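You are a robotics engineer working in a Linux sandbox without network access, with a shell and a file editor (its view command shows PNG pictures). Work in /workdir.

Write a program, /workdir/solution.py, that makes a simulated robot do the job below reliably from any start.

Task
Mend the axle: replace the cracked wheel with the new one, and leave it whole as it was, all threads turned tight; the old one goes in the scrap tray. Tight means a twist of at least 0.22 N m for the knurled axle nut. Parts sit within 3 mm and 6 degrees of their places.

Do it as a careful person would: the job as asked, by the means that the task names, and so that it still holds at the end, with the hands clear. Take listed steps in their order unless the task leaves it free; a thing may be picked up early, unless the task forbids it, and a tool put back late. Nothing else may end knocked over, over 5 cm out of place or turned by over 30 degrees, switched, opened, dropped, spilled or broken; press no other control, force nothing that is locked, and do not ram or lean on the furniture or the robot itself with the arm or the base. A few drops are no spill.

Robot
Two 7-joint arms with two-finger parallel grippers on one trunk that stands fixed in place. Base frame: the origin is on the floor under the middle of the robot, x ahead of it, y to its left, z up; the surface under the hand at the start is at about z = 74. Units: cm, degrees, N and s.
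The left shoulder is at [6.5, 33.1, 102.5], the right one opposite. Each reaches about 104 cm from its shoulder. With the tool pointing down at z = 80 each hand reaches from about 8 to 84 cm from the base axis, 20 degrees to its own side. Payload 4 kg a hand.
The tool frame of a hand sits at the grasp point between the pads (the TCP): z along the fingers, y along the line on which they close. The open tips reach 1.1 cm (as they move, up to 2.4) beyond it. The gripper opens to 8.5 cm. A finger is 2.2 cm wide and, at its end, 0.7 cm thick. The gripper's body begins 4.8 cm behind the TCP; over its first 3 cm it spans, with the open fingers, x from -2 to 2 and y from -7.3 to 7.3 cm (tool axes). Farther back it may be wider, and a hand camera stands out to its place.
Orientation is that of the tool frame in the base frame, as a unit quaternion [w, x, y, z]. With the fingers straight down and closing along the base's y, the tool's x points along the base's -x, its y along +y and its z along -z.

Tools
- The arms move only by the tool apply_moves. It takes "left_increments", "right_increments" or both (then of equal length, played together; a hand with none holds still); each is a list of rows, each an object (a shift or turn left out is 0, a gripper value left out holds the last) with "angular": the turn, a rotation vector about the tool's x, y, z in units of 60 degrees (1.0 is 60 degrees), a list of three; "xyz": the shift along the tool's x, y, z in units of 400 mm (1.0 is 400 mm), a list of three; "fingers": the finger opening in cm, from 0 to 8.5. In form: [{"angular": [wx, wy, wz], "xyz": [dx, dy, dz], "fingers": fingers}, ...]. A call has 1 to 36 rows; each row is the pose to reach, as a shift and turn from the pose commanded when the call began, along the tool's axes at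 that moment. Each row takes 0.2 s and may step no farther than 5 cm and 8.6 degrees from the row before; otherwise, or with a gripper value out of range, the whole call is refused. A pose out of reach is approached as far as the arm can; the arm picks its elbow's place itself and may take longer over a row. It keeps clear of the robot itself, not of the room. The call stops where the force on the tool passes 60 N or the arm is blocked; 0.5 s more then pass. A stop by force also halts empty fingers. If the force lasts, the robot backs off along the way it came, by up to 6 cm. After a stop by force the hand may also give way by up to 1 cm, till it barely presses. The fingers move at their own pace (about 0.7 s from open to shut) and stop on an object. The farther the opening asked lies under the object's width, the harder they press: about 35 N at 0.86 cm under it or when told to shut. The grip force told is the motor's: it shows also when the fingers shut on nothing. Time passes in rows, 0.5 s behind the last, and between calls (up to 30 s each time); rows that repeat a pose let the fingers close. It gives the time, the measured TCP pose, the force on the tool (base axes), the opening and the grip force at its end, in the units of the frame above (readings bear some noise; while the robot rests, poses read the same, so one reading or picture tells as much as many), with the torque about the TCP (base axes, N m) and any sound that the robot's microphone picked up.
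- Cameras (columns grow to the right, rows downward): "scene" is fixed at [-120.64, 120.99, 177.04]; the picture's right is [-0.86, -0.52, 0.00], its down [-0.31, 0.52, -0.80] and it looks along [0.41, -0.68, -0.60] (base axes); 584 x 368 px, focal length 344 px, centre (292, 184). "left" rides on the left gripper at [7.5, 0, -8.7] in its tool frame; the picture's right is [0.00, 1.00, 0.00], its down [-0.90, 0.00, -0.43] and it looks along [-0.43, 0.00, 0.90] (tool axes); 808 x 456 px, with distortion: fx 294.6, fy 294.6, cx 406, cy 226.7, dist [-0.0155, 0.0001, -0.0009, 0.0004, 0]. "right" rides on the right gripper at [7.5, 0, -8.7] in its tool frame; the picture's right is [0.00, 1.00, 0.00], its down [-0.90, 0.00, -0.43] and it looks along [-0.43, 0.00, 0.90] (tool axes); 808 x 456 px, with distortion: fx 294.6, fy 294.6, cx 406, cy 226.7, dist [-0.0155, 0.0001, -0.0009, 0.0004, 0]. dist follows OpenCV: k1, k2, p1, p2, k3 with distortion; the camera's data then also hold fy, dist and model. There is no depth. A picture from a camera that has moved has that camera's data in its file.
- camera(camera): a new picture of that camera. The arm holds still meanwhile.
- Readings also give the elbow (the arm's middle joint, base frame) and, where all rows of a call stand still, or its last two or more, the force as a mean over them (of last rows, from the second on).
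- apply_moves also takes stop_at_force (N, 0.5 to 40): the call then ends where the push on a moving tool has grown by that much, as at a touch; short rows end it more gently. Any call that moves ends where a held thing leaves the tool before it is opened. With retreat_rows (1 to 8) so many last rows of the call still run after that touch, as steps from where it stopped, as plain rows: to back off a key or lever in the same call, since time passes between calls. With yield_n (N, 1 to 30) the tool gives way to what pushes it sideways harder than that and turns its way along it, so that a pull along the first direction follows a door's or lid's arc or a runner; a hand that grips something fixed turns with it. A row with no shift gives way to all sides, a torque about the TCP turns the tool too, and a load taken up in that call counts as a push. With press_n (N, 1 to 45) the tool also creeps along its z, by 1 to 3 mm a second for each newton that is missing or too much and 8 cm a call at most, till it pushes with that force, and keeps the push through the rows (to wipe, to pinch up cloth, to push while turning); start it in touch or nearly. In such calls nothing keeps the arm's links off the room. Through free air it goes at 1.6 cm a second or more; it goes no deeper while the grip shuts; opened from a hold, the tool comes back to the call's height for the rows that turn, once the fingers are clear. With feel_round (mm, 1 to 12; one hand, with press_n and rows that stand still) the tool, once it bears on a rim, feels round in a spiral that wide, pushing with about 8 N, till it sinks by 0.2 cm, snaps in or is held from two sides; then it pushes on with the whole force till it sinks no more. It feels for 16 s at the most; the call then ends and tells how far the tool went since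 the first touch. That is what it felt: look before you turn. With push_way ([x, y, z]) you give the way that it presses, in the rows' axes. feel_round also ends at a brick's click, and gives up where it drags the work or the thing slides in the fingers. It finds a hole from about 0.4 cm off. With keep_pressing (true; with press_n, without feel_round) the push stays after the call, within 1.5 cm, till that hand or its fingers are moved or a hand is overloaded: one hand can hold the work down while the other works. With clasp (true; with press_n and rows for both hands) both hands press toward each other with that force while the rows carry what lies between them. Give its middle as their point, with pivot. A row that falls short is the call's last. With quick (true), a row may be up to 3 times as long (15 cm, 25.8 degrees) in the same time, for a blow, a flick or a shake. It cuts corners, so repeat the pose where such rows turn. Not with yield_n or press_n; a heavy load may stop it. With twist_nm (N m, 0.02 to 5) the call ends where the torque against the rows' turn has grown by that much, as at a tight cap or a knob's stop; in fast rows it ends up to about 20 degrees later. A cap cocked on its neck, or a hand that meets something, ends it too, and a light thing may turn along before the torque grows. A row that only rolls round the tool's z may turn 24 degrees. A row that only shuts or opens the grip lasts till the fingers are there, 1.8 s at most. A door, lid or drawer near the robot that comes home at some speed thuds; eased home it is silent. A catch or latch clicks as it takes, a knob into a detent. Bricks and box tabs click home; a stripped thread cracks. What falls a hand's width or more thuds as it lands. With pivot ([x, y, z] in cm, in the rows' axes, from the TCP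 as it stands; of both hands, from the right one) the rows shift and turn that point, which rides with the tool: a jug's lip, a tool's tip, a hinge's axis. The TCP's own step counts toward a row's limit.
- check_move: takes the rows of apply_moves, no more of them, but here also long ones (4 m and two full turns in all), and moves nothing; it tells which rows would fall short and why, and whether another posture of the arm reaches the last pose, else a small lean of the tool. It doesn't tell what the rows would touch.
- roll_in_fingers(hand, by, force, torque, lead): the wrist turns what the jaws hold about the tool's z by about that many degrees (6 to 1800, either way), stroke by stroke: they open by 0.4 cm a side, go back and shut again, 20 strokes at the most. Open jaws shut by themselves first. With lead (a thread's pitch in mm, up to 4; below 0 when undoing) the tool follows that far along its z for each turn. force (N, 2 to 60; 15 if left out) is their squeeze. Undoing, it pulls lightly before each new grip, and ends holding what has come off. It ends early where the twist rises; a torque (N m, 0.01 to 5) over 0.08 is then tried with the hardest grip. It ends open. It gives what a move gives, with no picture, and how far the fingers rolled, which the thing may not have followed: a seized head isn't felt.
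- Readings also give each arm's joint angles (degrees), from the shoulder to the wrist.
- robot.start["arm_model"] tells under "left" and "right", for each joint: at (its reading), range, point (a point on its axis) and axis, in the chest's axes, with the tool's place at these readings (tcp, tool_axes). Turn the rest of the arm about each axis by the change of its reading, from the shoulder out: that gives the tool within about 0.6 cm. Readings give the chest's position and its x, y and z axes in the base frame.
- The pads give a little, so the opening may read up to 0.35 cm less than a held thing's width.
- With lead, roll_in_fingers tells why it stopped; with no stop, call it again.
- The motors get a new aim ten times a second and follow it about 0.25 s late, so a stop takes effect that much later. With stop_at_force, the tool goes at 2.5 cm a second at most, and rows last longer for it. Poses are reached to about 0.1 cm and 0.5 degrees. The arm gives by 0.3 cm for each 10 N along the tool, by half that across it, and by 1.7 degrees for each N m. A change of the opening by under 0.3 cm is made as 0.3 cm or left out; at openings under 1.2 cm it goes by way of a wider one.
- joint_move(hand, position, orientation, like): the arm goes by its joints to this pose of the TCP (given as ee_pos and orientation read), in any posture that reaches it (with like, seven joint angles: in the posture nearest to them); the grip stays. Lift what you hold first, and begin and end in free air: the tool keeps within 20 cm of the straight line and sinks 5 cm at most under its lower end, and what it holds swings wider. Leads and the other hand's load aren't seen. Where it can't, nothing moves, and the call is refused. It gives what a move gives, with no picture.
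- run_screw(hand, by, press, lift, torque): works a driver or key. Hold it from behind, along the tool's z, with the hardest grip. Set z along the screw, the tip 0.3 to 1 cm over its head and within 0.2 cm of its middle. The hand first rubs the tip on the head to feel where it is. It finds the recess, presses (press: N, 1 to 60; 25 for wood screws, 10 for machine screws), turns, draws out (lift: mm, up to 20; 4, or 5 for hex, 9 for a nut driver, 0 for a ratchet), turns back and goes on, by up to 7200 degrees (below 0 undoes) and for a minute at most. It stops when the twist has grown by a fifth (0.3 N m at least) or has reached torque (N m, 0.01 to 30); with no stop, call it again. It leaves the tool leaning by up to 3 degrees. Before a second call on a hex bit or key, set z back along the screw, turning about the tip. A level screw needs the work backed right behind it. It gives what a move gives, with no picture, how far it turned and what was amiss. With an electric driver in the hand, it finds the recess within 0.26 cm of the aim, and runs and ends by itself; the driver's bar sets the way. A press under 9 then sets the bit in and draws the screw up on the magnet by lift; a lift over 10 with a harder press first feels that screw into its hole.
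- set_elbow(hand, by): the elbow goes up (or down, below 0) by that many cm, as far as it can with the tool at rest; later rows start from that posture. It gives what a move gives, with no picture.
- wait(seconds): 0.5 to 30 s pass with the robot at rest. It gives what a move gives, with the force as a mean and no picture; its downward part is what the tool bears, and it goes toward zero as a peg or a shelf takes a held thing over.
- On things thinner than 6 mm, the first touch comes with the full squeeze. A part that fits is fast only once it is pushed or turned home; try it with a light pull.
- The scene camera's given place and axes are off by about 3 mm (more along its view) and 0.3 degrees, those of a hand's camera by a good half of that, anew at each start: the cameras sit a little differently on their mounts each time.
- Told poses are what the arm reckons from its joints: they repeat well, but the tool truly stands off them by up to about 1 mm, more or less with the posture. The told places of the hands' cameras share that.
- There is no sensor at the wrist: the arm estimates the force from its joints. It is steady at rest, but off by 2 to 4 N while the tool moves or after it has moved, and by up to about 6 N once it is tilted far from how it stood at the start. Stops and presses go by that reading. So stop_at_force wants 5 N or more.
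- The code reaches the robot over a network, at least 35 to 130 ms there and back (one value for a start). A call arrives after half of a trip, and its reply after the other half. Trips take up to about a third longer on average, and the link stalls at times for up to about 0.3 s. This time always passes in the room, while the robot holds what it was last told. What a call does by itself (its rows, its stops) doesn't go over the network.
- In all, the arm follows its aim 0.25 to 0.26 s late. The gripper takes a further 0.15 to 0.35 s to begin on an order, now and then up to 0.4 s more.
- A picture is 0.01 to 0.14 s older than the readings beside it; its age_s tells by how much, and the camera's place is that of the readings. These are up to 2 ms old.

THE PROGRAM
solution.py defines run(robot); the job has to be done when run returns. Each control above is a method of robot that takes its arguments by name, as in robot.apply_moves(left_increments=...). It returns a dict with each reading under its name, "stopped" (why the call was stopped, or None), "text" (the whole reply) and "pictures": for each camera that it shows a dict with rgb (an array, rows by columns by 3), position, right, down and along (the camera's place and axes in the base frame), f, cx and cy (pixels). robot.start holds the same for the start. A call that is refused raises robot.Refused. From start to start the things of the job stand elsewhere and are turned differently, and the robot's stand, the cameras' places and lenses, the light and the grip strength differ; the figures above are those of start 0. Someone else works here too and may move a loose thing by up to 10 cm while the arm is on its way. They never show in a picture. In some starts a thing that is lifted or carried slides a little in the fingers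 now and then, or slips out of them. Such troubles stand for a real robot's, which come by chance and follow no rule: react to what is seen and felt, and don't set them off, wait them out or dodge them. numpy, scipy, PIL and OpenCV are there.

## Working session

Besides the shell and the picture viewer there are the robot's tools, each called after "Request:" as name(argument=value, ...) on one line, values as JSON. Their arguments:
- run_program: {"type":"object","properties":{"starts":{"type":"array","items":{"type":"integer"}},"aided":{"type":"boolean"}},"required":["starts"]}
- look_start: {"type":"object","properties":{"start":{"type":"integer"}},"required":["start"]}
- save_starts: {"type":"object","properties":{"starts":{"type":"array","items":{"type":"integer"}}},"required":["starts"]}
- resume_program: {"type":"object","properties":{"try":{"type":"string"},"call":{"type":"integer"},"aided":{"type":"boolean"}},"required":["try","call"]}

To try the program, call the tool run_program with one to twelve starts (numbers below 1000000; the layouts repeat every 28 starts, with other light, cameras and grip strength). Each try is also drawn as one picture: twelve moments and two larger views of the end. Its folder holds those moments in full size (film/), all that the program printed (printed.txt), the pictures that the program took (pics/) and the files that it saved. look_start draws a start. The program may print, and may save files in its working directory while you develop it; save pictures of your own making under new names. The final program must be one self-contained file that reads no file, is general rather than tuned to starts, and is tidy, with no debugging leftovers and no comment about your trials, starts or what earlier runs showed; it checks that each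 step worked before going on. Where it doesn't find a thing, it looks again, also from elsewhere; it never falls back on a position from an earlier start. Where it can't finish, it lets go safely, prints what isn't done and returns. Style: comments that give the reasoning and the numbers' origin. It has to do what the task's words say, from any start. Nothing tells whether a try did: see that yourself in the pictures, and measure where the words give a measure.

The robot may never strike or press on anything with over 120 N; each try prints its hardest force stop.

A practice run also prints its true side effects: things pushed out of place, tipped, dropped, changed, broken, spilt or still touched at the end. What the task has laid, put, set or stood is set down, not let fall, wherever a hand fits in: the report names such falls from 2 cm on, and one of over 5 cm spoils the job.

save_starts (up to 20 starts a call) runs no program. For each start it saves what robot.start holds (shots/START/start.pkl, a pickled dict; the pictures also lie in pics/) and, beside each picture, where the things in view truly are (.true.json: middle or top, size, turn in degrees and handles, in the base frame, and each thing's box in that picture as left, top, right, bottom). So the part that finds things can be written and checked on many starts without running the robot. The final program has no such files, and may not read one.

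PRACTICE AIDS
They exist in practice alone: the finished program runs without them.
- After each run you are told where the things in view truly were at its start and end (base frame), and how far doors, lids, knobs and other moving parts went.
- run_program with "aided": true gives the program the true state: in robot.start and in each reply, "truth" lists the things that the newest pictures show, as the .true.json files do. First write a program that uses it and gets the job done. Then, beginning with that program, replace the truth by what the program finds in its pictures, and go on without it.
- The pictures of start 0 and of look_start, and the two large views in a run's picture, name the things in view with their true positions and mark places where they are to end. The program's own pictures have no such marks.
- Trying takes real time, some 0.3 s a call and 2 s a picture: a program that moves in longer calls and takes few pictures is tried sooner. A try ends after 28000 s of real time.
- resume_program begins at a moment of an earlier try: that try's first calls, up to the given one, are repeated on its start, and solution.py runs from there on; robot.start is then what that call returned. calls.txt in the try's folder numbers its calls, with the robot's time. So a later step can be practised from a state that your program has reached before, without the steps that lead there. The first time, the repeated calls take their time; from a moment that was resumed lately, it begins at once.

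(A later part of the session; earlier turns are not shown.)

```bash
cd /workdir; cat src/c_hand.py
```

```text
# ---------------------------------------------------------------- moving

REST = (44, 52, 108)  # of the left TCP, out of the other arm's way
EASY_POSTURE = (0, 20, 0, 90, 0, 70, 0)  # elbow up and wrist straight


class Setback(Exception):
    """A step went wrong in a way that a fresh look and another try may mend."""


class Slip(Setback):
    """The held part has left the fingers."""


class Halt(Exception):
    """The job can't go on."""


def attitude(azimuth, lean=0.0, roll=0.0):
    """Tool axes: fingers down and leaning toward azimuth, with the camera on that side."""
    return turn("z", azimuth) @ turn("y", -lean) @ np.diag([1.0, -1.0, -1.0]) @ turn("z", roll)


def rotation_between(axes, other):
    """The rotation vector from one attitude to another, in the first one's axes."""
    return np.degrees(Rotation.from_matrix(axes.T @ other).as_rotvec())


def row(shift=(0, 0, 0), swing=(0, 0, 0), **fingers):
    """A row of apply_moves from cm and degrees."""
    return {"xyz": [float(s) / 40 for s in shift],
            "angular": [float(s) / 60 for s in swing], **fingers}


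def hand_shape(opening):
    """Points that fill the hand, in the tool frame.

    The boxes are read off the other hand's pictures of it, with 1.5 mm added at the
    fingers and 5 mm behind them.
    """
    pad = opening / 2
    boxes = (((-1.25, 1.25), (pad - 0.15, pad + 0.9), (1.0, TIP_REACH)),  # finger tip
             ((-1.25, 1.25), (pad - 0.15, pad + 1.35), (-2.0, 1.0)),  # finger
             ((-2.4, 2.4), (pad, pad + 3.6), (-4.5, -2.0)),  # knuckle
             ((-2.4, 2.4), (0.0, 7.3), (-9.0, -4.5)),  # palm
             ((-5.8, 10.5), (0.0, 2.5), (-12.0, -7.9)),  # camera, and the box opposite
             ((-4.2, 4.2), (0.0, 4.2), (-20.0, -9.0)),  # wrist
             ((4.2, 8.3), (0.0, 5.0), (-17.0, -13.0)))  # module on the wrist
    half = np.array([corner for box in boxes for corner in product(
        *(np.linspace(low, high, int(high - low) + 2) for low, high in box))])
    return np.vstack([half, half * (1, -1, 1)])


class Hand:
    """One arm, its latest readings, and how a part sits or is to sit in its fingers."""

    def __init__(self, robot, side):
        self.robot = robot
        self.side = side
        self.shoulder = SHOULDER[side]
        self.outward = 1 if side == "left" else -1
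        # The camera's true place less its told one, in tool axes: upright, and leaning.
        self.trim = [np.zeros(3), np.zeros(3)]
        self.holding = False
        self.wound = False  # its joints may have come near their stops
        self.knocks = 0
        self.expect(WHEEL)
        self.read(robot.start)

    def expect(self, kind):
        """Assume the usual hold of this kind: the pads' lowest point on its axis."""
        self.kind = kind
        self.lean = kind.lean  # at which the part is upright
        self.gap = kind.width + 1.6  # passes the part by 8 mm a side
        lowest = np.array([-PAD_HALF_WIDTH if kind.lean else 0.0, 0.0, TIP_REACH])
        self.hold = lowest + kind.bite * attitude(0, kind.lean).T @ UP  # its top, in tool axes

    @property
    def top(self):
        """The middle of the held part's top."""
        return self.position + self.axes @ self.hold

    @property
    def leaning(self):
        return self.lean > LEAN / 2

    def read(self, reply):
        def reading(name):
            return np.array(reply[f"{self.side}_{name}"], float)

        self.position = reading("ee_pos")
        self.axes = Rotation.from_quat(np.roll(reading("orientation"), -1)).as_matrix()
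        self.opening = float(reading("gripper_width"))
        self.torque = reading("torque")
        self.stopped = reply.get("stopped")

    def play(self, rows, **options):
        self.read(self.robot.apply_moves(**{f"{self.side}_increments": rows}, **options))
        if self.holding and self.opening < self.kind.width - 0.5:
            self.holding = False
            raise Slip("it slipped out of the fingers")

    def look(self):
        picture = self.robot.camera(camera=self.side)["pictures"][self.side]
        return View(picture, self.axes, self.opening, self.trim[int(self.leaning)])

    def facing(self, place, roll=0.0):
        """The attitude for work at a place, which holds the part as upright as it can."""
        # A leaning hand in line with its forearm locks the wrist, so it points a little
        # aside: more where the elbow would fold up, and not at all near full reach.
        aside = np.interp(apart(place, self.shoulder), [40, 50, 80, 88], [40, 20, 20, 0])
        azimuth = azimuth_of(place[:2] - self.shoulder[:2]) + self.outward * aside * self.leaning
        return attitude(azimuth, np.clip(self.lean, *LEAN_RANGE), roll)

    def overreach(self, position, axes):
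        """How far a pose lies too far out or in, as a level vector."""
        wrist = position - HAND_LENGTH * axes[:, 2] - self.shoulder
        room = np.sqrt(np.maximum(np.square(ARM_LENGTH) - wrist[2] ** 2, 0.0))
        out = np.hypot(*wrist[:2])
        return unit(point(wrist, 0)) * (out - np.clip(out, *room))

    def aloft(self, position, axes):
        """The TCP's place for travel over a position, drawn in where that is out of reach."""
        if self.holding:
            axis = axes @ attitude(0, self.lean).T @ UP
            middle = axes @ self.hold - axis * self.kind.height / 2
            hang = max(self.kind.stand(tilt_of(axis)) - middle[2], TIP_REACH)
        else:
            hang = TIP_REACH + THREAD_LENGTH  # a loose nut may sit on the axle's tip
        position = point(position, CRUISE + hang)
        return position - self.overreach(position, axes)

    def reaches(self, poses):
        """Whether the arm can go through these poses in turn."""
        rows = [row(self.axes.T @ (position - self.position), rotation_between(self.axes, axes))
                for position, axes in poses]
        return "fall short" not in self.robot.check_move(**{f"{self.side}_increments": rows})["text"]

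    def go(self, position, axes=None, **fingers):
        """Through free air in a straight line, easing in and out."""
        shift = self.axes.T @ (position - self.position)
        swing = np.zeros(3) if axes is None else rotation_between(self.axes, axes)
        # The eased path peaks at 1.5 times its mean speed; a row may be 5 cm and 8.6 degrees.
        count = int(1.5 * max(np.linalg.norm(shift) / 4.8, np.linalg.norm(swing) / 8.3)) + 2
        times = np.arange(1, count + 1) / count
        self.play([row(shift * s, swing * s, **fingers) for s in times ** 2 * (3 - 2 * times)])
        if self.stopped:
            self.knocks += 1
            raise (Setback if self.knocks < 3 else Halt)(f"the {self.side} arm was {self.stopped}")
        if np.linalg.norm(position - self.position) > 1.0:
            self.wound = True
            raise Setback(f"the {self.side} arm doesn't reach there")

    def rest(self):
        """Withdraw to the side, in a posture with all joints far from their stops."""
        place, axes = np.array(REST) * (1, self.outward, 1), attitude(25 * self.outward)
        if apart(self.position, place) < 2 and not self.wound:
            return
        # A move by the joints may sink 5 cm on its way.
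        above = self.aloft(self.position, self.axes) + 6 * UP
        with suppress(Setback):
            if self.position[2] < above[2]:
                self.rise()
                self.go(above - self.overreach(above, self.axes))
        try:
            self.read(self.robot.joint_move(
                hand=self.side, position=list(place), like=list(EASY_POSTURE),
                orientation=list(np.roll(Rotation.from_matrix(axes).as_quat(), 1))))
        except self.robot.Refused as e:
            _log('refused',e)#DEV
            self.go(place, axes)
        self.wound = False

    def bring(self, top, axes=None):
        """Like go, for the held part's top."""
        self.go(top - (self.axes if axes is None else axes) @ self.hold, axes)

    def rise(self):
        above = self.aloft(self.position, self.axes)
        if self.position[2] < above[2] - 0.5:
            self.go(above)

    def settle(self, top):
        """Take out the millimetre by which the joints' friction leaves a move short."""
        for _ in range(2):
            if np.linalg.norm(top - self.top) < 0.06:
                return
            self.play([row(self.axes.T @ (top - self.top))] * 2)

    def feel_to(self, top, force=6.0, step=0.4):
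        """Bring the held part's top there slowly, or till it touches. Gives the way left."""
        touches = 0
        for _ in range(6):
            way = self.axes.T @ (top - self.top)
            length = np.linalg.norm(way)
            count = min(int(length / step) + 1, MAX_ROWS)
            self.play([row(way * k / count) for k in range(1, count + 1)], stop_at_force=force)
            left = float(np.linalg.norm(top - self.top))
            # The force reading wanders by some newtons on the way: a real touch repeats.
            touches = touches + 1 if length - left < 0.3 else 1
            if not self.stopped or left < 0.5 or touches == 2:
                break
        return left

    def roll(self, degrees, fingers, lead=0.0):
        """Set the fingers, then roll the wrist and advance by lead."""
        # Faster than 65 degrees a second, the whole arm swings to help the wrist.
        count = int(np.ceil(abs(degrees) / 13))
        self.play([row(fingers=fingers)]
                  + [row((0, 0, lead * k / count), (0, 0, degrees * k / count))
                     for k in range(1, count + 1)])
        if self.stopped:
            raise Setback(f"the wrist was {self.stopped}")

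    def shut(self):
        self.play([row(fingers=0.0)])

    def release(self):
        self.holding = False
        self.play([row(fingers=self.gap)])

    def gauge(self, view):
        """Measure how the part sits in the fingers, since it may have slid or pivoted."""
        # Only a wheel is large enough to tell its distance and tilt well.
        slack, tilt_slack = (0.5, 5.0) if self.kind is WHEEL else (0.1, 2.0)
        found = sightings(view, self.kind, self.top, 1.5, (0.0, -0.5), slack, tilt_slack)
        _log('gauge',np.round(self.top,2),[(np.round(s.top,2).tolist(),round(s.quality,2),round(tilt_of(s.axis),1)) for s in found])#DEV
        if not found:
            raise Setback("it doesn't show in the fingers as it should")
        # Of those that look alike, the likelier has moved less, and down rather than aside.
        seen = max(found, key=lambda s: s.quality - np.abs(s.top - self.top) @ (0.4, 0.4, 0.15))
        self.hold = self.axes.T @ (seen.top - self.position)
        x, _, z = self.axes.T @ seen.axis
        self.lean = float(np.degrees(np.arctan2(x, -z)))
        if abs(self.lean - self.kind.lean) > 7.0:
            raise Setback("it has tipped in the fingers")
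```

```bash
cd /workdir; sed -n 1,420p src/d_job.py
```

```text
# ---------------------------------------------------------------- the job

# Places of the left TCP for a wide view, mirrored for the right one.
LOOKOUTS = ((42, 25, 112), (52, 18, 116), (36, 38, 112), (34, 18, 122))
STROKE = 110.0  # the wrist rolls this far to either side before the elbow has to swing
HOVER = 5.0  # over the bench, this clears a wheel that someone may have moved there
DRAG_GAP = 1.2  # the finger tips then bear on either side of the washer's hole
DRAG_LENGTH = 7.0  # from the stack's foot to where an upright hand clears the wheels


@dataclass(eq=False)
class Part:
    name: str
    kind: Kind
    seat: float  # height of its top when it sits on the axle
    top: np.ndarray  # where it was last seen or left
    axis: np.ndarray = field(default_factory=UP.copy)  # out of its top
    astray: bool = False  # it may be anywhere near top
    tried: list = field(default_factory=list)  # attitudes that failed since it was last held

    @property
    def middle(self):
        return self.top - self.axis * self.kind.height / 2

    @property
    def leeway(self):
        """How far over its seat it may seem to be: all but the nut slide home by themselves."""
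        return 0.3 if self.kind is NUT else 0.9

    @property
    def faces(self):
        """What it may look like from above."""
        if self.kind is SPACER:
            return SPACER, SPACER_BORE
        return (NUT, NUT_UNDERSIDE) if self.kind is NUT and self.astray else (self.kind,)


class Job:
    def __init__(self, robot):
        self.left, self.right = Hand(robot, "left"), Hand(robot, "right")
        self.working = self.left
        self.axle = self.tray = self.spare = self.view = self.moving = None
        self.stack = []
        self.blocked = []  # places where something was found in the way
        self.tight = False
        self.to_do = ["take off what sits on the cracked wheel", "scrap the cracked wheel",
                      "fit the new wheel", "build up the stack", "make sure that the nut is tight"]

    # ------------------------------------------------------------ the bench

    def nearest_hand(self, place):
        return min((self.left, self.right), key=lambda hand: apart(hand.shoulder, place))

    def on_axle(self, part):
        return apart(part.top, self.axle) < 0.1 and tilt_of(part.axis) < 6

    def over_axle(self, kind):
        return point(self.axle, CRUISE + kind.height)

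    def others(self, part):
        return [other for other in (*self.stack, self.spare) if other is not part]

    def leaflet(self, points):
        """Height of the leaflet, a steep tent that begins 17 cm or more behind the axle."""
        x, y = np.moveaxis(points[..., :2] - self.axle, -1, 0)
        return np.clip(2.6 * (x - 17), 0, 27) * (y > -7)

    def relief(self, points, without=None):
        """Height of the bench, or of what is known to stand on it, under these points."""
        heights = BENCH + self.leaflet(points)
        beyond = self.tray.beyond(points)
        heights = np.select([beyond < -1, beyond < 0.3], [TRAY_FLOOR, TRAY_RIM], heights)
        for part in self.others(without):
            if part.astray:
                continue
            radius = np.linalg.norm(points[..., :2] - part.middle[:2], axis=-1)
            summit = part.middle[2] + part.kind.stand(tilt_of(part.axis))
            heights = np.maximum(heights, np.select(
                [radius < outer for outer, _ in part.kind.steps],
                [summit - depth for _, depth in part.kind.steps], BENCH))
        radius = np.linalg.norm(points[..., :2] - self.axle, axis=-1)
        return np.maximum(heights, np.select([radius < THREAD_RADIUS + 0.3, radius < SHAFT_RADIUS],
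                                             [AXLE_TIP, SHAFT_TOP]))

    def intrusion(self, shape, position, axes, without=None):
        """How much higher the hand would have to be to clear all that."""
        points = position + shape @ axes.T
        return float(np.max(self.relief(points, without) - points[:, 2]))

    def handy(self, hand, part):
        """Whether a part lies so that this hand can take it in the usual way."""
        if self.on_axle(part):
            return True
        hand.expect(part.kind)
        axes = hand.facing(part.top)
        position = part.top - axes @ hand.hold
        return (tilt_of(part.axis) < 6 and part.top[2] < TRAY_FLOOR + part.kind.height + 0.6
                and len(part.tried) < 2
                and not hand.overreach(position, axes).any()
                and self.intrusion(hand_shape(hand.gap), position, axes, part) < 0.15)

    def parked(self, part):
        return (apart(part.top, self.axle) > 14 and part.top[2] < BENCH + part.kind.height + 0.3
                and self.handy(self.nearest_hand(self.axle), part))

    def scrapped(self, part):
        return (self.tray.beyond(part.top) < 0.7 - WHEEL.radius and tilt_of(part.axis) < 6
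                and part.top[2] < TRAY_FLOOR + WHEEL.height + 0.6)

    def seated(self, part):
        return self.on_axle(part) and part.top[2] < part.seat + part.leeway

    def free_place(self, hand, part):
        """A place on the bare bench before the axle, with room for the hand round it."""
        x, y = np.meshgrid(np.arange(-32.0, -5.0), np.arange(-30.0, 31.0))
        places = self.axle + np.stack([x.ravel(), y.ravel()], 1)

        def distance(place):
            return np.linalg.norm(places - place[:2], axis=1)

        def crowding(place, room):
            return np.maximum(0.0, room - distance(place))

        # A leaning hand has its wrist 19 cm nearer to the shoulder than an upright one, so
        # the upright parts go close by. Neither arm should reach far across the trunk.
        shoulder = hand.shoulder
        nearest, farthest = (47, 68) if part.kind.lean else (33, 42)
        if abs(hand.lean - part.kind.lean) > 10:
            nearest, farthest = 47, 56
        across = hand.outward * (shoulder[1] - places[:, 1]) - (places[:, 0] - shoulder[0])
        cost = (0.2 * distance(self.axle) + 2 * crowding(shoulder, nearest)
                + np.maximum(0.0, distance(shoulder) - farthest) + 0.5 * np.maximum(0.0, across))
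        # Fingers need 5 cm beside a part, the hand's body 13 cm beside the stack.
        gaps = [self.tray.beyond(places), distance(self.axle) - WHEEL.radius - 8 + part.kind.radius / 2]
        gaps += [distance(other.top) - other.kind.radius for other in self.others(part)]
        gaps += [distance(place) - WHEEL.radius for place in self.blocked]
        for gap in gaps:
            cost += np.interp(gap - part.kind.radius, [-25, 5, 10], [300, 2, 0])
        return places[np.argmin(cost)]

    # ------------------------------------------------------------ getting about

    def travel(self, hand, top, axes=None):
        """Bring the hand's hold to top, or as near above it as is clear."""
        (self.right if hand is self.left else self.left).rest()
        self.working = hand
        axes = hand.facing(top) if axes is None else axes
        fingers = {} if hand.holding else {"fingers": hand.gap}
        goal = top - axes @ hand.hold
        goal[2] += max(0.0, self.intrusion(hand_shape(hand.gap), goal, axes) + 0.5)
        swing = np.linalg.norm(rotation_between(hand.axes, axes))
        if apart(hand.position, goal) > 3 or (swing > 18 and not hand.holding):
            hand.rise()
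            if swing > 130:
                # The shortest turn might lead the wrist round the back, where it has a stop.
                midway = hand.facing(hand.position)
                hand.go(hand.aloft(hand.position, midway), midway)
            above = hand.aloft(goal, axes)
            if goal[2] < above[2] - 1:
                hand.go(above, axes, **fingers)
        if np.linalg.norm(goal - hand.position) > 0.2 or swing > 2:
            hand.go(goal, axes, **fingers)

    def look_at(self, part, target, side, depth, unlike=None):
        """A picture of a target from as near to one side as the arm can get.

        With unlike, the eye is 25 degrees or more off that of this other view.
        """
        hand = self.nearest_hand(target)
        hand.expect(WHEEL)
        shape, poses = hand_shape(hand.gap), []
        # The picture is so wide that a target near its border is seen 42 degrees from aside.
        for lean, aside, border in product((0, 20, LEAN, LEAN_RANGE[1]), (-60, -25, 25, 60),
                                           np.linspace(-0.9, 0.9, 5)):
            axes = attitude(azimuth_of(target - hand.shoulder) + aside, lean)
            eye = target - depth * axes @ (CLEAR_SIGHT + (0, border, 0))
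            position, back = eye - axes @ CAMERA_MOUNT, unit(eye - target)
            beyond = hand.overreach(position, axes)
            useless = (not self.in_sight(eye, target, part)
                       or (unlike is not None and back @ unit(unlike.origin - target) > 0.9))
            cost = ((lean + abs(aside)) / 300 - 3 * back @ unit(side) + np.linalg.norm(beyond)
                    + 5 * useless + max(0.0, self.intrusion(shape, position - 3 * UP, axes, part)))
            poses.append((cost, position - beyond, axes))
        _, position, axes = min(poses, key=lambda pose: pose[0])
        if hand.wound:
            hand.rest()
        # Any place near the one aimed at does for a picture.
        with suppress(Setback):
            self.travel(hand, position + axes @ hand.hold, axes)
        return hand.look()

    # ------------------------------------------------------------ finding things

    def survey(self):
        """Find the axle, the spare and the tray."""
        for hand in (self.left, self.right):
            # Half of the half turn that brings the camera to the front, the way the wrist can go.
            lookout = np.array(LOOKOUTS[0]) * (1, hand.outward, 1)
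            hand.go((hand.position + lookout) / 2, attitude(0, 0, 90 * hand.outward))
            hand.go(lookout, attitude(0, LEAN))
        seats = COLLAR + np.cumsum([kind.height for _, kind in STACK])
        stacks, wheels = [], []
        for lookout in LOOKOUTS:
            for hand in (self.left, self.right):
                if lookout is not LOOKOUTS[0]:
                    hand.go(np.array(lookout) * (1, hand.outward, 1))
                view = hand.look()
                ahead = np.array([62.0, 12.0 * hand.outward])
                stacks += sightings(view, RIM, point(ahead, seats[-3]), 40, slack=0.3, count=6)
                wheels += sightings(view, WHEEL, point(ahead, BENCH + WHEEL.height), 40, count=6)
                if hand is self.right and self.tray is None:
                    self.tray = find_tray(view, ahead, 40)
            stacks.sort(key=lambda s: -s.quality)
            _log('survey',[(np.round(s.top,1).tolist(),round(s.quality,2)) for s in stacks+wheels],self.tray)#DEV
            # The stack's lowest wheel looks much like one on the bench.
            loose = [s for s in wheels if stacks and apart(s.top, stacks[0].top) > 11]
            if loose and self.tray is not None:
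                break
        else:
            raise Halt("the axle, the spare wheel or the tray isn't to be seen")
        self.axle = stacks[0].top[:2]
        self.stack = [Part(name, kind, seat, point(self.axle, seat))
                      for (name, kind), seat in zip(STACK, seats)]
        spare = max(loose, key=lambda s: s.quality)
        self.spare = Part("new wheel", WHEEL, np.nan, spare.top)

    def sight_top_wheel(self, hand, roll=0.0):
        """The top wheel as the hand's camera sees it from close above, and the hand's axes."""
        for lift in (0.0, 2.0, 4.0):
            self.travel(hand, self.over_axle(hand.kind) + lift * UP, hand.facing(self.axle, roll))
            seen = sightings(hand.look(), RIM, point(self.axle, self.stack[-3].seat), 3, slack=1.0)
            _log('sight',[(np.round(s.top,2).tolist(),round(s.quality,2)) for s in seen])#DEV
            if seen:
                return seen[0].top, hand.axes
        raise Halt("the top wheel doesn't show from close by")

    def calibrate(self):
        """Fix the axle's place, and how far each camera sits off its told place.

        An error of the camera's place rolls with the wrist and the axle doesn't, so
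        three views with different rolls tell the two apart.
        """
        near = self.nearest_hand(self.axle)
        leaning = {}
        for hand in sorted((self.left, self.right), key=lambda hand: hand is near):
            leaning[hand] = self.sight_top_wheel(hand)
            self.axle = leaning[hand][0][:2]
        near.expect(NUT)
        views = [self.sight_top_wheel(near, roll) for roll in (-STROKE, 0.0, STROKE)]
        height = self.stack[-3].seat
        terms = np.vstack([np.hstack([np.eye(3)[:, :2], -axes]) for _, axes in views])
        values = np.concatenate([top - height * UP for top, _ in views])
        solved = np.linalg.lstsq(terms, values, rcond=None)[0]
        _log('calib',solved.round(3),(terms@solved-values).round(2))#DEV
        self.axle = solved[:2]
        for hand, (top, axes) in leaning.items():
            hand.trim = [axes.T @ (point(self.axle, height) - top)] * 2
            _log('trim',hand.side,hand.trim[1].round(2))#DEV
        near.trim[0] = solved[2:]
        for part in self.stack:
            part.top = point(self.axle, part.seat)

    def look_on_axle(self, hand, part):
        """Whether a part shows on the axle, at its seat or above."""
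        hand.expect(part.kind)
        above = self.over_axle(part.kind)
        if part.kind is SPACER:
            # From straight above it looks like the hub that it stands on.
            above -= 9 * unit(point(above - hand.shoulder, 0))
        self.travel(hand, above)
        self.view = hand.look()
        seen = sighting_on_axle(self.view, part.kind, point(self.axle, part.seat),
                                AXLE_TIP + part.kind.height)
        _log('on axle',part.name,seen and (seen.top.round(2),round(seen.quality,2),round(tilt_of(seen.axis),1)))#DEV
        if seen:
            part.top, part.axis, part.astray = point(self.axle, seen.top[2]), UP, False
            if self.seated(part):
                part.top[2] = part.seat
        return seen is not None

    def unclaimed(self, part, points):
        """Which of these points lie over the bench, and not on another part or its hub."""
        # The bench ends 42 cm before the axle and 55 cm to its right; racks with other
        # rings stand from 45 cm to its left.
        offsets = points[..., :2] - self.axle
        free = np.all((offsets > (-42, -55)) & (offsets < (35, 42)), -1) & (self.leaflet(points) < 3)
        for other in self.others(part):
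            offsets = points - other.top
            free &= ((np.linalg.norm(offsets[..., :2], axis=-1) > other.kind.width / 2 + 0.7)
                     | (offsets[..., 2] > 4))
        return free

    def in_sight(self, eye, points, part):
        """Which points aren't hidden from an eye by the other things."""
        rays = [points + share * (eye - points) for share in np.arange(0.05, 0.7, 0.05)]
        return np.all([self.relief(ray, part) < ray[..., 2] for ray in rays], 0)

    def flat_sightings(self, view, part, reach):
        """Where a part may be lying flat near its last place, best first."""
        slack, tilt_slack = (0.5, 4.0) if part.kind is WHEEL else (0.05, 0.5)
        floor = TRAY_FLOOR if self.tray.beyond(part.top) < 0 else BENCH
        found = [seen for kind in part.faces for seen in sightings(
            view, kind, point(part.top, floor + kind.height), reach, (0.0,), slack, tilt_slack, 6)]
        _log('flat',part.name,[(np.round(s.top,2).tolist(),round(s.quality,2),round(tilt_of(s.axis),1)) for s in found])#DEV
        # Chance edges reach 0.7, which is enough only just where the part was left.
        return sorted((s for s in found if self.unclaimed(part, s.top)
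                       and s.quality > (0.6 if apart(s.top, part.top) < 1 else 0.75)),
                      key=lambda s: -s.quality)

    def tumbled_sightings(self, views, part, centre, reach, count):
        """Where a fallen part may be in any attitude: on the bench, a wheel or the axle's tip."""
        kind, view = part.kind, views[0]
        step = max(1.5 * (view.origin[2] - centre[2]) / view.picture["f"], 0.05 * kind.radius)
        floor = view.plan(centre, reach, step)[0].reshape(-1, 3)
        floor[:, 2] = self.relief(floor, part)
        hung = floor[np.linalg.norm(floor[:, :2] - self.axle, axis=1) < 0.2 * kind.radius + 0.4]
        floor = floor[self.unclaimed(part, floor)
                      & self.in_sight(view.origin, floor + kind.height / 2 * UP, part)]
        if kind.lean:
            # A wide bore can hang askew on the thread, with the part's edge at any height.
            floor = np.vstack([floor] + [hung * (1, 1, 0) + z * UP for z in
                                         np.arange(SHAFT_TOP - kind.radius / 2, AXLE_TIP, 0.6)])
        floor = floor[view.shows(floor + kind.height / 2 * UP)]
        return tumbled_candidates(views, kind, floor, count) if len(floor) else []

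    def confirm(self, part, guess, side):
        """Whether two close looks, the first from this side, agree on the part near a guess.

        One picture wouldn't do, since it shows a ring the same at either of two tilts.
        """
        depth = 20 + 2 * part.kind.radius
        first, found = self.look_at(part, guess, side, depth), []
        for near, kind in product(self.tumbled_sightings([first], part, guess, 3, 6), part.faces):
            seen = fit_rings(first, kind, near.top, (2.0, 2.0, 0.4), 10.0, near.axis)
            # Seen nearly edge-on, rings fit any straight edge.
            if seen.quality > 0.65 and seen.axis @ unit(first.origin - seen.top) > 0.5:
                found.append((kind, seen))
        _log('confirm',guess.round(1),side.round(2),'eye',unit(first.origin-guess).round(2),'->',[(np.round(s.top,2).tolist(),s.axis.round(2).tolist(),round(s.quality,2)) for _,s in sorted(found,key=lambda s:-s[1].quality)[:3]])#DEV
        if not found:
            return False
        _, best = max(found, key=lambda pair: pair[1].quality)
        views = (self.look_at(part, best.top, best.axis, depth, unlike=first), first)
        best = max((agreement(views, kind, seen, 0.3, 3.0) for kind, seen in found),
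                   key=lambda s: s.quality)
        # Most things come to lie flat, so that is believed where it fits nearly as well.
        middle = best.top - best.axis * part.kind.height / 2
        level = Sighting(point(middle, self.relief(middle, part) + part.kind.height), UP, 0.0)
        level = max((agreement(views, kind, level, 0.02, 0.1) for kind in part.faces),
                    key=lambda s: s.quality)
        _log('agreed',best.top.round(2),best.axis.round(2),round(best.quality,2),'level',level.top.round(2),round(level.quality,2))#DEV
        if level.quality > best.quality - 0.08:
            best = level
        if best.quality < 0.72 or not self.unclaimed(part, best.top):
            return False
        part.top, part.axis, part.astray = best.top, best.axis, False
        if part.kind is NUT and any(shows_boss(view, best) for view in views):
            part.top, part.axis = best.top - best.axis * NUT.height, -best.axis
        return True

    def search(self, part):
        """Look for a part from high above its last place, then from around it."""
        last = point(part.top, BENCH)
        part.astray = True
        if apart(last, self.axle) < 12 and self.look_on_axle(self.nearest_hand(self.axle), part):
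            return
        refuted = []
        for offset in ((0, 0), (-16, 0), (0, 18), (0, -18), (16, 0), (-14, 22), (-14, -22)):
            view = self.look_at(part, point(last[:2] + offset, BENCH), UP, 44)
            for tumbled in (False, True):
                guesses = (self.tumbled_sightings([view], part, last, 32, 8) if tumbled
                           else self.flat_sightings(view, part, 32))
                _log('guesses',[(np.round(s.top,1).tolist(),s.axis.round(1).tolist(),round(s.quality,2)) for s in guesses])#DEV
                for guess in guesses:
                    # A good match gets a second chance.
                    chances = sum(guess.quality > level for level in (0.3, 0.7))
                    if sum(apart(guess.top, top) < 2 for top in refuted) < chances:
                        # A part on its side shows its rings to at least one of two oblique looks.
                        sides = (guess.axis, heading(135) + UP, heading(-135) + UP)
                        if any(self.confirm(part, guess.top, side) for side in sides):
                            return
                        refuted.append(guess.top)
                        break
        raise Halt(f"the {part.name} isn't to be seen")

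    def locate(self, hand, part):
        """Hover over a part with open fingers. Tells whether it shows about where it was."""
        if self.on_axle(part):
            return self.look_on_axle(hand, part)
        hand.expect(part.kind)
        for _ in range(3):
            self.travel(hand, part.top + HOVER * UP)
            self.view = hand.look()
            found = self.flat_sightings(self.view, part, 12)
            if not found:
                break
            moved = apart(found[0].top, part.top)
            part.top, part.axis = found[0].top, found[0].axis
            if moved < 1.5:
                return True
        part.tried.append(hand.axes)
        return False

    # ------------------------------------------------------------ handling parts

    def grip(self, hand, part):
        """Lower the open fingers round a part and shut them."""
        top = part.top.copy()
        part.tried.append(hand.axes)
        for _ in range(3):
            if hand.feel_to(top, 8.0, 0.5) > 0.5:
                raise Setback("something is in the fingers' way")
            hand.settle(top)
            hand.shut()
            error = hand.opening - part.kind.width
            if abs(error) < 0.3:
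                hand.holding = True
                part.tried.clear()
                return
```

```bash
cd /workdir; sed -n 421,900p src/d_job.py
```

```text
            hand.release()
            if part.kind is not WASHER:
                break
            # The washer is 5 mm thin: too wide is the hub under it, too narrow is above it.
            top[2] += 0.12 * np.sign(error)
        raise Setback("the fingers missed it")

    def take(self, hand, part):
        """Take a part that the hand has just looked at, and lift it off the axle if it is on it."""
        if not self.on_axle(part):
            self.grip(hand, part)
            return
        self.travel(hand, self.over_axle(part.kind), hand.facing(self.axle, STROKE * (part.kind is NUT)))
        self.grip(hand, part)
        if part.kind is NUT:
            self.undo_nut(hand, part)
        elif hand.feel_to(point(hand.top, CRUISE + part.kind.height), 15.0, 0.5) > 1.0:
            raise Setback("it jams on the axle")

    def set_down(self, hand, part, floor):
        """Lower the held part straight onto a floor and let go of it."""
        # Aiming 2 mm low makes sure of the touch; a part that has slid touches early.
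        if hand.feel_to(point(hand.top, floor + part.kind.height - 0.2), step=0.4) > 1.5:
            self.blocked.append(hand.top)
            raise Setback("something lies under it")
        part.top, part.axis = point(hand.top, floor + part.kind.height), UP
        # Half a turn takes two steps; after the first the part lies on its side.
        part.astray = abs(hand.lean - np.clip(hand.lean, *LEAN_RANGE)) > 60
        hand.release()

    def park(self, hand, part):
        self.travel(hand, point(self.free_place(hand, part), BENCH + HOVER + part.kind.height))
        self.set_down(hand, part, BENCH)

    def odd_grips(self, hand, part):
        """Ways to take a part that lies badly: cost, TCP, axes, opening, upright lean and end."""
        kind = part.kind
        # A spacer or a washer has no top; a wheel is taken by the end that shows.
        ends = (part.axis,) if kind in (NUT, WHEEL) else (part.axis, -part.axis)
        deepest = part.middle + (kind.height / 2 - kind.bite) * (part.axis if kind is WHEEL else UP)
        # The pads' corners ride over a flat washer, and a wheel's rim is in the hand's way.
        least, most = ((-5, LEAN + 5) if kind is WHEEL else
                       (-8, 8) if kind is WASHER and tilt_of(part.axis) < 40 else (-360, 360))
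        for play, aside, end in product((1.6, 0.8), range(-105, 106, 15), ends):
            shape = hand_shape(kind.width + play)
            azimuth = azimuth_of(part.top - hand.shoulder) + aside
            # The pads square up a part that is a little askew between them.
            askew = np.degrees(np.arcsin(abs(heading(azimuth + 90) @ end)))
            slope = np.degrees(np.arctan2(end @ heading(azimuth), end[2]))
            for lean in (*LEAN_RANGE, 0, 20, LEAN, np.clip(-slope, *LEAN_RANGE)):
                axes, upright = attitude(azimuth, lean), lean + slope
                if askew > 20 or not least < upright < most:
                    continue
                unrighted = abs(upright - np.clip(upright, *LEAN_RANGE))
                repeats = sum(np.linalg.norm(rotation_between(axes, old)) < 25 for old in part.tried)
                for along in np.linspace(-1.0, 1.0, 5):
                    position = deepest - axes @ (along, 0.0, TIP_REACH)
                    lift = max(0.0, self.intrusion(shape, position, axes, part))
                    if lift < 0.45 * kind.bite and not hand.overreach(position, axes).any():
                        cost = (3 * lift / kind.bite + abs(along + upright / 50) + (1.6 - play)
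                                + abs(aside) / 60 + abs(lean) / 100 + askew / 8 + unrighted / 10
                                + 3 * repeats)
                        yield cost, position + lift * UP, axes, kind.width + play, upright, end

    def drags(self, hand, part):
        """Ways to pull a part into the open with the finger tips: cost, TCP, axes and way."""
        shape, summit = hand_shape(DRAG_GAP), part.middle[2] + part.kind.stand(tilt_of(part.axis))

        def clutter(way):
            ground = [circle(part.middle + share * way, UP, radius, 0.0)
                      for share in (0.4, 1.0) for radius in (1.5, 4.0, 8.0)]
            return self.relief(np.array(ground), part).mean() + 0.03 * way[0]

        way = min((DRAG_LENGTH * heading(azimuth) for azimuth in range(0, 360, 15)), key=clutter)
        # A flat part follows best when it is pulled by its leading side.
        touch = point(part.middle + unit(way) * 0.9 * (tilt_of(part.axis) < 30), summit)
        for aside, lean in product(range(-105, 106, 15), (0, 20, LEAN, LEAN_RANGE[1])):
            axes = attitude(azimuth_of(part.top - hand.shoulder) + aside, lean)
            position = touch - axes @ (-PAD_HALF_WIDTH * (lean > 0), 0.0, TIP_REACH)
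            if all(self.intrusion(shape, position + share * way, axes, part) < 0.1
                   and not hand.overreach(position + share * way, axes).any() for share in (0, 0.5, 1)):
                yield lean / 50 + abs(aside) / 60 - unit(way) @ axes[:, 2], position, axes, way

    def drag(self, hand, part, position, axes, way):
        hand.gap, hand.hold = DRAG_GAP, np.zeros(3)
        self.travel(hand, position + HOVER * UP, axes)
        part.astray = True
        if hand.feel_to(position - 0.2 * UP) > 0.8:
            raise Setback("something is in the fingers' way")
        # 8 N is just clear of the force reading's error.
        hand.play([row(axes.T @ way * k / 24) for k in range(1, 25)],
                  press_n=8, push_way=list(axes.T @ -UP))
        part.top = part.top + way
        hand.go(hand.position + HOVER * UP)

    def lay_out(self, hand, part, position, axes, gap, lean, end):
        """Take a part with an odd grip, and lay it down in the open."""
        part.top, part.axis = part.middle + end * part.kind.height / 2, end
        hand.hold, hand.gap, hand.lean = axes.T @ (part.top - position), gap, lean
        self.travel(hand, part.top + HOVER * UP, axes)
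        part.astray = True
        self.grip(hand, part)
        if hand.feel_to(hand.top + HOVER * UP, 15.0, 0.5) > 1.0:
            raise Setback("it is caught under something")
        self.park(hand, part)

    def retrieve(self, part):
        """Bring a part from where the usual grip won't do to a better place."""
        hands = sorted((self.left, self.right), key=lambda hand: apart(hand.shoulder, part.top))
        means = [(self.odd_grips, self.lay_out)]
        if part.middle[2] < BENCH + part.kind.radius + 0.5:
            means.insert(len(part.tried) < 3, (self.drags, self.drag))
        for (plans, carry_out), hand in product(means, hands):
            hand.expect(part.kind)
            for cost, position, axes, *more in sorted(plans(hand, part), key=lambda p: p[0])[:40]:
                waiting = point(part.top[:2] - (10, 0), max(CRUISE, part.top[2] + 2) + HOVER)
                self.travel(hand, waiting)
                if hand.reaches([(hand.aloft(position, axes), axes), (position, axes)]):
                    _log(carry_out.__name__,hand.side,round(cost,2),position.round(2),axes[:,2].round(2),axes[:,1].round(2),more)#DEV
                    carry_out(hand, part, position, axes, *more)
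                    hand.rest()
                    return
        raise Halt(f"neither hand can get at the {part.name}")

    def scrap(self, hand, part):
        """Set the held wheel down in the tray."""
        # Sideways first and then ahead, since the leaflet stands behind the axle.
        corner = (min(self.axle[0], self.tray.middle[0]), self.tray.middle[1])
        self.travel(hand, point(corner, BENCH + HOVER + WHEEL.height))
        # Just over the rim, the tray shows all round the wheel; from higher up, more of the bench.
        height = low = TRAY_RIM + WHEEL.height + 1.5
        for _ in range(5):
            hand.bring(point(self.tray.middle, height), hand.facing(self.tray.middle))
            view = hand.look()
            hand.gauge(view)
            tray = find_tray(view, self.tray.middle, 14 + height - low, cover=hand.top)
            _log('tray',tray)#DEV
            if tray is None:
                height += 4
                continue
            moved, self.tray = apart(tray.middle, self.tray.middle), tray
            if moved < 3 and height == low:
                hand.bring(point(tray.middle, low), hand.facing(tray.middle))
                self.set_down(hand, part, TRAY_FLOOR)
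                return
            height = low
        raise Halt("the tray isn't to be seen")

    def thread_on(self, hand, part):
        """Slide the held part down the axle onto its seat, or the nut onto the thread's start."""
        kind = part.kind
        rest = part.seat + (THREAD_LENGTH if kind is NUT else 0.0)
        above = point(self.axle, AXLE_TIP + kind.height + 0.6)
        self.travel(hand, self.over_axle(kind))
        for _ in range(3):
            hand.gauge(hand.look())
            hand.bring(above, hand.facing(self.axle))
            hand.settle(above)
            hand.feel_to(point(hand.top, rest - 0.2), step=0.4 if kind.lean else 0.2)
            if hand.top[2] > rest + part.leeway:
                hand.play([row()] * 2, press_n=8, feel_round=3, push_way=list(hand.axes.T @ -UP))
                hand.feel_to(point(hand.top, rest - 0.2), step=0.3)
            if hand.top[2] < rest + part.leeway:
                part.top, part.axis = point(self.axle, rest), UP
                return
            hand.feel_to(point(hand.top, CRUISE + kind.height), 15.0)
        raise Setback("it doesn't go onto the axle")

    def mount(self, hand, part):
        self.thread_on(hand, part)
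        if part.kind is NUT:
            self.tighten_nut(hand, part)
        hand.release()

    def let_go(self, part):
        """After a setback: end with empty fingers, clear of everything."""
        hand = self.working
        if hand.holding and apart(hand.top, self.axle) < 0.7 and hand.top[2] < AXLE_TIP + part.kind.height:
            hand.feel_to(point(hand.top, part.seat))
            part.top, part.axis = point(self.axle, hand.top[2]), UP
        elif hand.holding:
            self.park(hand, part)
        hand.release()
        hand.rise()

    def move(self, hand, part, deliver, arrived):
        """Take a part and deliver it, until a look shows that it has arrived."""
        self.moving, upset = part, False
        # Two rounds do when all goes well; a fall costs up to five more.
        for _ in range(20):
            try:
                if upset:
                    self.let_go(part)
                    upset = False
                if hand.wound:
                    hand.rest()
                hovering = not part.astray and self.locate(hand, part)
                if not hovering:
                    self.search(part)
                    self.working.rest()
                if arrived(part):
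                    return
                if not self.handy(hand, part):
                    self.retrieve(part)
                elif hovering:
                    self.take(hand, part)
                    deliver(hand, part)
            except Setback as setback:
                print(f"{part.name}: {setback}")
                upset = True
                if isinstance(setback, Slip):
                    part.top, part.astray = self.working.top, True
        raise Halt(f"the {part.name} couldn't be put in its place")

    # ------------------------------------------------------------ the nut

    def undo_nut(self, hand, nut):
        """Unscrew the gripped nut and lift it off the axle."""
        self.tight = False
        to_rise = nut.seat + THREAD_LENGTH - nut.top[2]
        lead = PITCH * 2 * STROKE / 360
        # Its height is known to a millimetre only, so the pulls begin one stroke late.
        for stroke in range(int(to_rise / lead) + 6):
            hand.holding = False
            if stroke:
                hand.roll(2 * STROKE, fingers=hand.gap - 0.6)
            hand.roll(-2 * STROKE, fingers=0.0, lead=-lead if stroke * lead < to_rise else 0.0)
            hand.holding = stroke * lead > to_rise
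            if hand.holding and hand.feel_to(point(hand.top, CRUISE + NUT.height), 8.0, 0.15) < 0.5:
                return
        hand.holding = False
        raise Setback("it doesn't come off the thread")

    def twist(self, hand):
        """The torque that the nut bears while the hardest grip slips round it."""
        # One reading is off by 0.1 N m, and after a fast turn the pads have already relaxed.
        # So this is the median of many short nudges, less that with open fingers.
        medians = []
        for fingers in (0.0, hand.gap):
            hand.play([row(fingers=fingers)])
            torques = []
            for _ in range(7):
                hand.play([row(swing=(0, 0, 3))])
                torques.append(hand.torque[2])
            medians.append(np.median(torques[1:]))
        hand.roll(-42.0, hand.gap)
        return float(medians[0] - medians[1])

    def tighten_nut(self, hand, nut):
        """Screw the nut down from the thread's start and turn it tight."""
        hand.holding = False
        lead = PITCH * 2 * STROKE / 360
        hand.roll(STROKE, fingers=0.0, lead=lead / 2)
        hand.release()
        top = nut.top - lead / 2 * UP
        hand.expect(NUT)
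        hand.settle(top)
        for stroke in range(int(THREAD_LENGTH / lead) + 1):
            hand.roll(-2 * STROKE, fingers=hand.gap - 0.6)
            hand.roll(2 * STROKE, fingers=0.0, lead=lead if top[2] - stroke * lead > nut.seat else 0.0)
        hand.roll(-STROKE, fingers=hand.gap - 0.6)
        for _ in range(4):
            twist = self.twist(hand)
            print(f"nut: twist {twist:.2f} N m")
            self.tight = twist >= TIGHT
            if self.tight:
                return
            hand.roll(-STROKE, fingers=hand.gap - 0.6)
            hand.roll(2 * STROKE, fingers=0.0)
            hand.roll(-STROKE, fingers=hand.gap - 0.6)

    # ------------------------------------------------------------ all in order

    def mend(self):
        self.survey()
        self.calibrate()
        near = self.nearest_hand(self.axle)
        removed = []
        for part in self.stack[:1:-1]:
            if part.kind is WHEEL and self.locate(near, part) and wear(self.view, part.top) > 0:
                break
            self.move(near, part, self.park, self.parked)
            removed.append(part)
        else:
            raise Halt("neither of the wheels within reach looks cracked")
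        self.to_do.pop(0)
        self.move(self.right, part, self.scrap, self.scrapped)
        self.to_do.pop(0)
        self.spare.seat = part.seat
        self.move(self.left, self.spare, self.mount, self.seated)
        self.to_do.pop(0)
        for part in reversed(removed):
            self.move(near, part, self.mount, self.seated)
        self.to_do.pop(0)
        if not self.tight:
            raise Halt(f"the nut is down, but its twist reads under {TIGHT} N m")


def run(robot):
    job = Job(robot)
    trouble = (Halt, Setback, robot.Refused)
    try:
        job.mend()
        print("The axle is mended.")
    except trouble as reason:
        print(f"Stopped, since {reason}. Not done: {'; '.join(job.to_do)}.")
    try:
        if job.working.holding:
            job.let_go(job.moving)
        for hand in (job.left, job.right):
            hand.rest()
    except trouble as reason:
        print(f"The hands aren't clear, since {reason}.")
```

```bash
cd /workdir; cat dev/harness.py; echo ------; cat dev/sub.py; echo ------; cat dev/mkresume.sh; echo -----; cat dev/cases.txt; echo ------; cat dev/mkstate.py; echo ------; cat dev/t_joint.py; echo -----; cat dev/x_drops.py; echo ----; cat dev/s.sh; cat dev/b.sh; ls runs
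```

```text
# ---- development harness
import time as _time, pickle as _pickle, traceback as _tb
class _Guard(BaseException): pass
class _Proxy:
    def __init__(s,r):
        s.r=r; s.start=r.start; s.Refused=r.Refused; s.n=0; s.t0=_time.time(); s.last=r.start
    def __getattr__(s,name):
        f=getattr(s.r,name)
        def call(**kw):
            s.n+=1
            if s.n>900: raise _Guard('call guard')
            rep=f(**kw); s.last=rep
            if name=='camera':
                p=dict(rep['pictures'][kw['camera']]); p['rgb']=cv2.imencode('.png',np.asarray(p['rgb'],np.uint8))[1]
                _pickle.dump((p,rep.get('truth')),open('v%03d.pkl'%s.n,'wb'))
            if name=='camera': _log('  #%d pic %s'%(s.n,kw['camera']),_tr(rep))
            elif name in('apply_moves','wait','joint_move'):
                h='left' if 'left_increments' in kw else 'right' if 'right_increments' in kw else kw.get('hand') or s.h
                s.h=h
                rows=kw.get(h+'_increments',[])
                opts={k:v for k,v in kw.items() if 'increments' not in k and k not in('position','orientation','like')}
                _log('  #%d t%.0f %s n%d %s'%(s.n,rep['clock'],h[0],len(rows),opts or ''),rep[h+'_ee_pos'],'F',rep[h+'_ft_force'],'T',rep[h+'_torque'],'w',rep[h+'_gripper_width'],'g',rep[h+'_grip_force'],'J',[int(j) for j in rep[h+'_joint angles']],'STOP '+rep['stopped'] if rep['stopped'] else '',*_extra(rep),'@@',_tr(rep))
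            return rep
        return call
_LOG=[]
def _log(*a): _LOG.append(' '.join(str(x) for x in a))
_print=print
def print(*a): _log(*a); _print(*a)
def _extra(rep):
    return [l for l in rep['text'].split('\n') if l and not l.startswith(('left','right','chest','clock','truth','stopped in'))]
def _tr(rep):
    return ' | '.join('%s %s t%s'%(o['name'].split()[-1] if 'cracked' not in o['name'] else 'CR',o.get('centre',o.get('top')),o.get('tilt')) for o in rep.get('truth',[]) if any(k in o['name'] for k in('nut','washer','spacer','wheel','tray')))
_run=run
def run(robot):
    p=_Proxy(robot)
    try: _run(p)
    except BaseException:
        print(_tb.format_exc())
    _print('calls',p.n,'real %.0f'%(_time.time()-p.t0))
    open('log.txt','w').write('\n'.join(_LOG)+'\n')
------
def sub(f,a,b):
    f='/workdir/src/'+f; s=open(f).read(); assert s.count(a)==1,(f,a[:60],s.count(a)); open(f,'w').write(s.replace(a,b))
def between(f,a,b,new):
    f='/workdir/src/'+f; s=open(f).read(); i=s.index(a); j=s.index(b,i); open(f,'w').write(s[:i]+new+s[j:])
------
#!/bin/bash
# lines on stdin: run call "part" x y z
echo "CASES={}" > dev/x_resume.py
while read -r line; do eval set -- $line
 t=$(awk -v n=$2 '$1==n{print $2}' runs/$1/calls.txt)
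 python3 dev/mkstate.py $1 "$3" $4 $5 $6 >> dev/x_resume.py; echo "CASES[$t]=run" >> dev/x_resume.py
done
echo "def run(robot): CASES[min(CASES,key=lambda t:abs(t-robot.start['clock']))](robot)" >> dev/x_resume.py
./build.sh dev dev/x_resume.py; grep '^CASES' dev/x_resume.py
-----
024_start104 146 "washer" 50 -5 90
024_start111 236 "top wheel" 55 -8 90
024_start127 444 "upper spacer" 60 -4 90
024_start135 57 "nut" 42 20 80
024_start140 107 "washer" 51.5 18 90
------
"""mkstate.py run 'part name' x y z : a dev program that resumes the search for that part."""
import sys,re,numpy as np
run,name=sys.argv[1:3]; last=[float(a) for a in sys.argv[3:6]]
L=open(f'/workdir/runs/{run}/log.txt').read().split('\n')
def nums(s): return [float(x) for x in re.findall(r'-?\d+\.?\d*(?:e[-+]\d+)?',s)]
cal=nums([l for l in L if l.startswith('calib')][0].split(']')[0])
trim={l.split()[1]:nums(l) for l in L if l.startswith('trim')}
sv=[l for l in L if l.startswith('survey')][-1]
tray=nums(sv.split('Tray')[1])
T={}
for l in L:
    for k in('nut','washer','spacer','wheel'):
        for a in re.findall(k+r' \[([-\d., ]+)\] t',l):
            p=nums(a)
            if abs(p[1])<45 and np.hypot(p[0]-cal[0],p[1]-cal[1])>0.3: T.setdefault(k,[]).append(p)
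order=['nut','washer','top wheel','upper spacer']
spare=T['wheel'][0]; parked={}
for n in order[:order.index(name)]:
    k=n.split()[-1]; parked[n]=[p for p in T[k] if k!='wheel' or np.hypot(p[0]-spare[0],p[1]-spare[1])>1][-1][:2]
print(f'''
def run(robot):
    job=Job(robot); job.axle=np.array({cal[:2]}); job.tray=Tray(np.array({tray[:2]}),{tray[2]})
    seats = COLLAR + np.cumsum([kind.height for _, kind in STACK])
    job.stack=[Part(n,k,s,point(job.axle,s)) for (n,k),s in zip(STACK,seats)]
    job.spare=Part("new wheel",WHEEL,np.nan,point({spare},78.4))
    for h in (job.left,job.right): h.trim=[np.array({trim}[h.side])]*2
    hand=job.nearest_hand(job.axle); hand.trim[0]=np.array({cal[2:]}); job.working=hand
    for p in job.stack:
        if p.name in {parked}: p.top=point({parked}[p.name],BENCH+p.kind.height)
    part=[p for p in job.stack if p.name=={name!r}][0]; part.top=np.array({last}); part.astray=True
    try: job.move(hand,part,job.park,job.parked); print('recovered')
    except Halt as e: print('HALT',e)
''')
------
import sys,re,subprocess,types; sys.path.insert(0,'/workdir/dev')
from ov import *
import ov
def state(src,name):
    code=subprocess.check_output(['python3','dev/mkstate.py',src,name,'0','0','0'],text=True).split('    try:')[0]+'    return job,part\n'
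    st={f'{s}_{k}':v for s in('left','right') for k,v in dict(ee_pos=[0,0,0],orientation=[1,0,0,0],gripper_width=5,torque=[0,0,0]).items()}
    g=dict(vars(ov)); exec(code,g); return g['run'](types.SimpleNamespace(start=st))
def views_of(run,job):
    n=0; side=None; G=[]; W=[]
    for l in open(f'runs/{run}/log.txt'):
        m=re.match(r'  #(\d+) pic (\w+)',l)
        if m: n=int(m[1]); side=m[2]
        def V():
            v=P(run,n); v.origin=v.origin+v.tool_axes@getattr(job,side).trim[1]; return n,v
        if l.startswith('confirm'):
            g=tuple(float(x) for x in l.split('[')[1].split(']')[0].split())
            if not G or G[-1][0]!=g: G.append((g,[]))
            G[-1][1].append(V())
        if l.startswith('guesses') and (not W or W[-1][0]!=n): W.append(V())
    return G,W
def show(S): return ' '.join('%s%s %.2f'%(np.round(s.top,1).tolist(),np.round(s.axis,1).tolist(),s.quality) for s in S).replace(', ',' ')
if __name__=='__main__':
  for src,run,name,last in (('024_start127','028_start127','upper spacer',(60,-4)),('024_start111','027_start111','top wheel',(55,-8)),('024_start135','029_start135','nut',(42,20))):
    if len(sys.argv)>2 and sys.argv[2] not in run: continue
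    job,part=state(src,name); G,W=views_of(run,job); print('==',run)
    if 'w' in sys.argv[1]:
      for n,v in W[:7]:
        t=time.time(); S=job.tumbled_sightings([v],part,point(last,74),32,8); print('wide',n,'%.1fs'%(time.time()-t),show(S[:4]))
    if 'c' in sys.argv[1]:
      for g,vs in G:
        if len(vs)<3: continue
        t=time.time(); S=job.tumbled_sightings([v for _,v in vs],part,np.array(g),3,4); print(g,[n for n,_ in vs],'%.1fs'%(time.time()-t),show(S[:2]))
-----

# ---- experiment: let parts fall on purpose, to exercise the recovery
PLAN=(1,3,3,3)
def run(robot):
    job=Job(robot); job.survey(); job.calibrate()
    rng=np.random.default_rng(int(abs(job.spare.top[0]*1000+job.spare.top[1]*77))%100000)
    hand=job.nearest_hand(job.axle)
    def drop(hand,part):
        place=job.free_place(hand,part); over=job.over_axle(part.kind)
        job.travel(hand,over)
        u=rng.random(); tilt=rng.uniform(0,10)*rng.choice([-1,1])
        if u<0.15:
            mode='tip'; hand.bring(over+np.append(rng.normal(0,0.3,2),0),hand.axes@turn('y',tilt*0.5))
            hand.holding=False; hand.release()
        else:
            if u<0.8:
                mode='path'; a=over.copy(); b=point(place,over[2]); j=rng.integers(0,4)
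                if rng.random()<0.5: a,b=b,a; j=rng.integers(1,6)
            else:
                mode='vert'; a=point(place,over[2]); b=point(place,BENCH+part.kind.height+4); j=rng.integers(0,4)
            hand.bring(a,hand.facing(a)@turn('y',tilt))
            sh=hand.axes.T@(b-hand.top); n=12; t=np.arange(1,n+1)/n
            hand.holding=False
            hand.play([row(sh*s,**({'fingers':hand.gap+1} if i>=j else {})) for i,s in enumerate(t*t*(3-2*t)) if i<j+6])
        print('DROP',part.name,mode,hand.top.round(1))
        hand.holding=True; hand.shut()
    try:
      for part,N in zip(job.stack[:2:-1],PLAN):
        for k in range(N):
            todo=[1]
            def deliver(h,p):
                if todo: todo.pop(); drop(h,p)
                else: job.park(h,p)
            job.move(hand,part,deliver,lambda p: not todo and job.parked(p))
            print('  recovered',robot.n)
            if robot.n>750: return
        job.move(hand,part,job.park,job.parked)
    except Halt as e: print('HALT',e)
----
#!/bin/bash
# story of a run: notes and the truth of one part at each picture
python3 - "$@" <<'P'
import sys,re
d=sys.argv[1]; key=sys.argv[2]; a=int(sys.argv[3]) if len(sys.argv)>3 else 0; b=int(sys.argv[4]) if len(sys.argv)>4 else 9999
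mv=len(sys.argv)>5
n=0; last=None; out=[]
for l in open(d+'/log.txt'):
    l=l.rstrip(); m=re.match(r'  #(\d+) ',l)
    if m: n=int(m[1])
    if not a<=n<=b: continue
    if m:
        t=' '.join(x.strip() for x in re.split(r'@@| \| |pic \w+',l)[1:] if x.strip().startswith(key))
        if ' pic ' in l: out.append('#%d pic %s'%(n,t if t!=last else '=')); last=t
        elif mv or 'STOP' in l: out.append(re.sub(r' T \[[^]]*\]','',l.split('@@')[0])[:190])
    else:
        l=re.sub(r'np.float\d+|array|[()]','',l); l=re.sub(r' +',' ',l).replace(', ',' ')
        if out and out[-1].startswith('#') and ' :: ' not in out[-1]: out[-1]+=' :: '+l[:150]
        else: out.append('   '+l[:150])
print('\n'.join(out))
P
#!/bin/bash
# notes only (no moves); pictures as numbers
grep -vE '^  #[0-9]+ t' $1/log.txt | sed -E 's/^  (#[0-9]+ pic [a-z]+).*/\1/' | sed 's/np.float64//g; s/np.float32//g; s/array//g' | awk '/^#/{p=$1;next}{print p" "$0;p=""}' | cut -c1-${W:-200}
003_start0
004_start0
005_start0
006_start0
007_start0
008_start0
009_start0
010_start0
011_start0
012_start0
012_start11
012_start15
012_start16
012_start18
012_start2
012_start21
012_start24
012_start25
012_start4
012_start6
012_start9
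013_start0
014_start0
015_start18
015_start24
015_start4
015_start9
016_start1
016_start10
016_start12
016_start13
016_start3
016_start5
016_start7
016_start8
017_start8
018_start7
019_start0
020_start0
021_start1
021_start15
021_start24
021_start9
022_start14
022_start2
022_start21
022_start7
023_start1
023_start15
023_start19
023_start2
023_start26
023_start9
024_start104
024_start111
024_start118
024_start127
024_start135
024_start140
025_start118
026_start104
027_start111
028_start127
029_start135
030_start140
```

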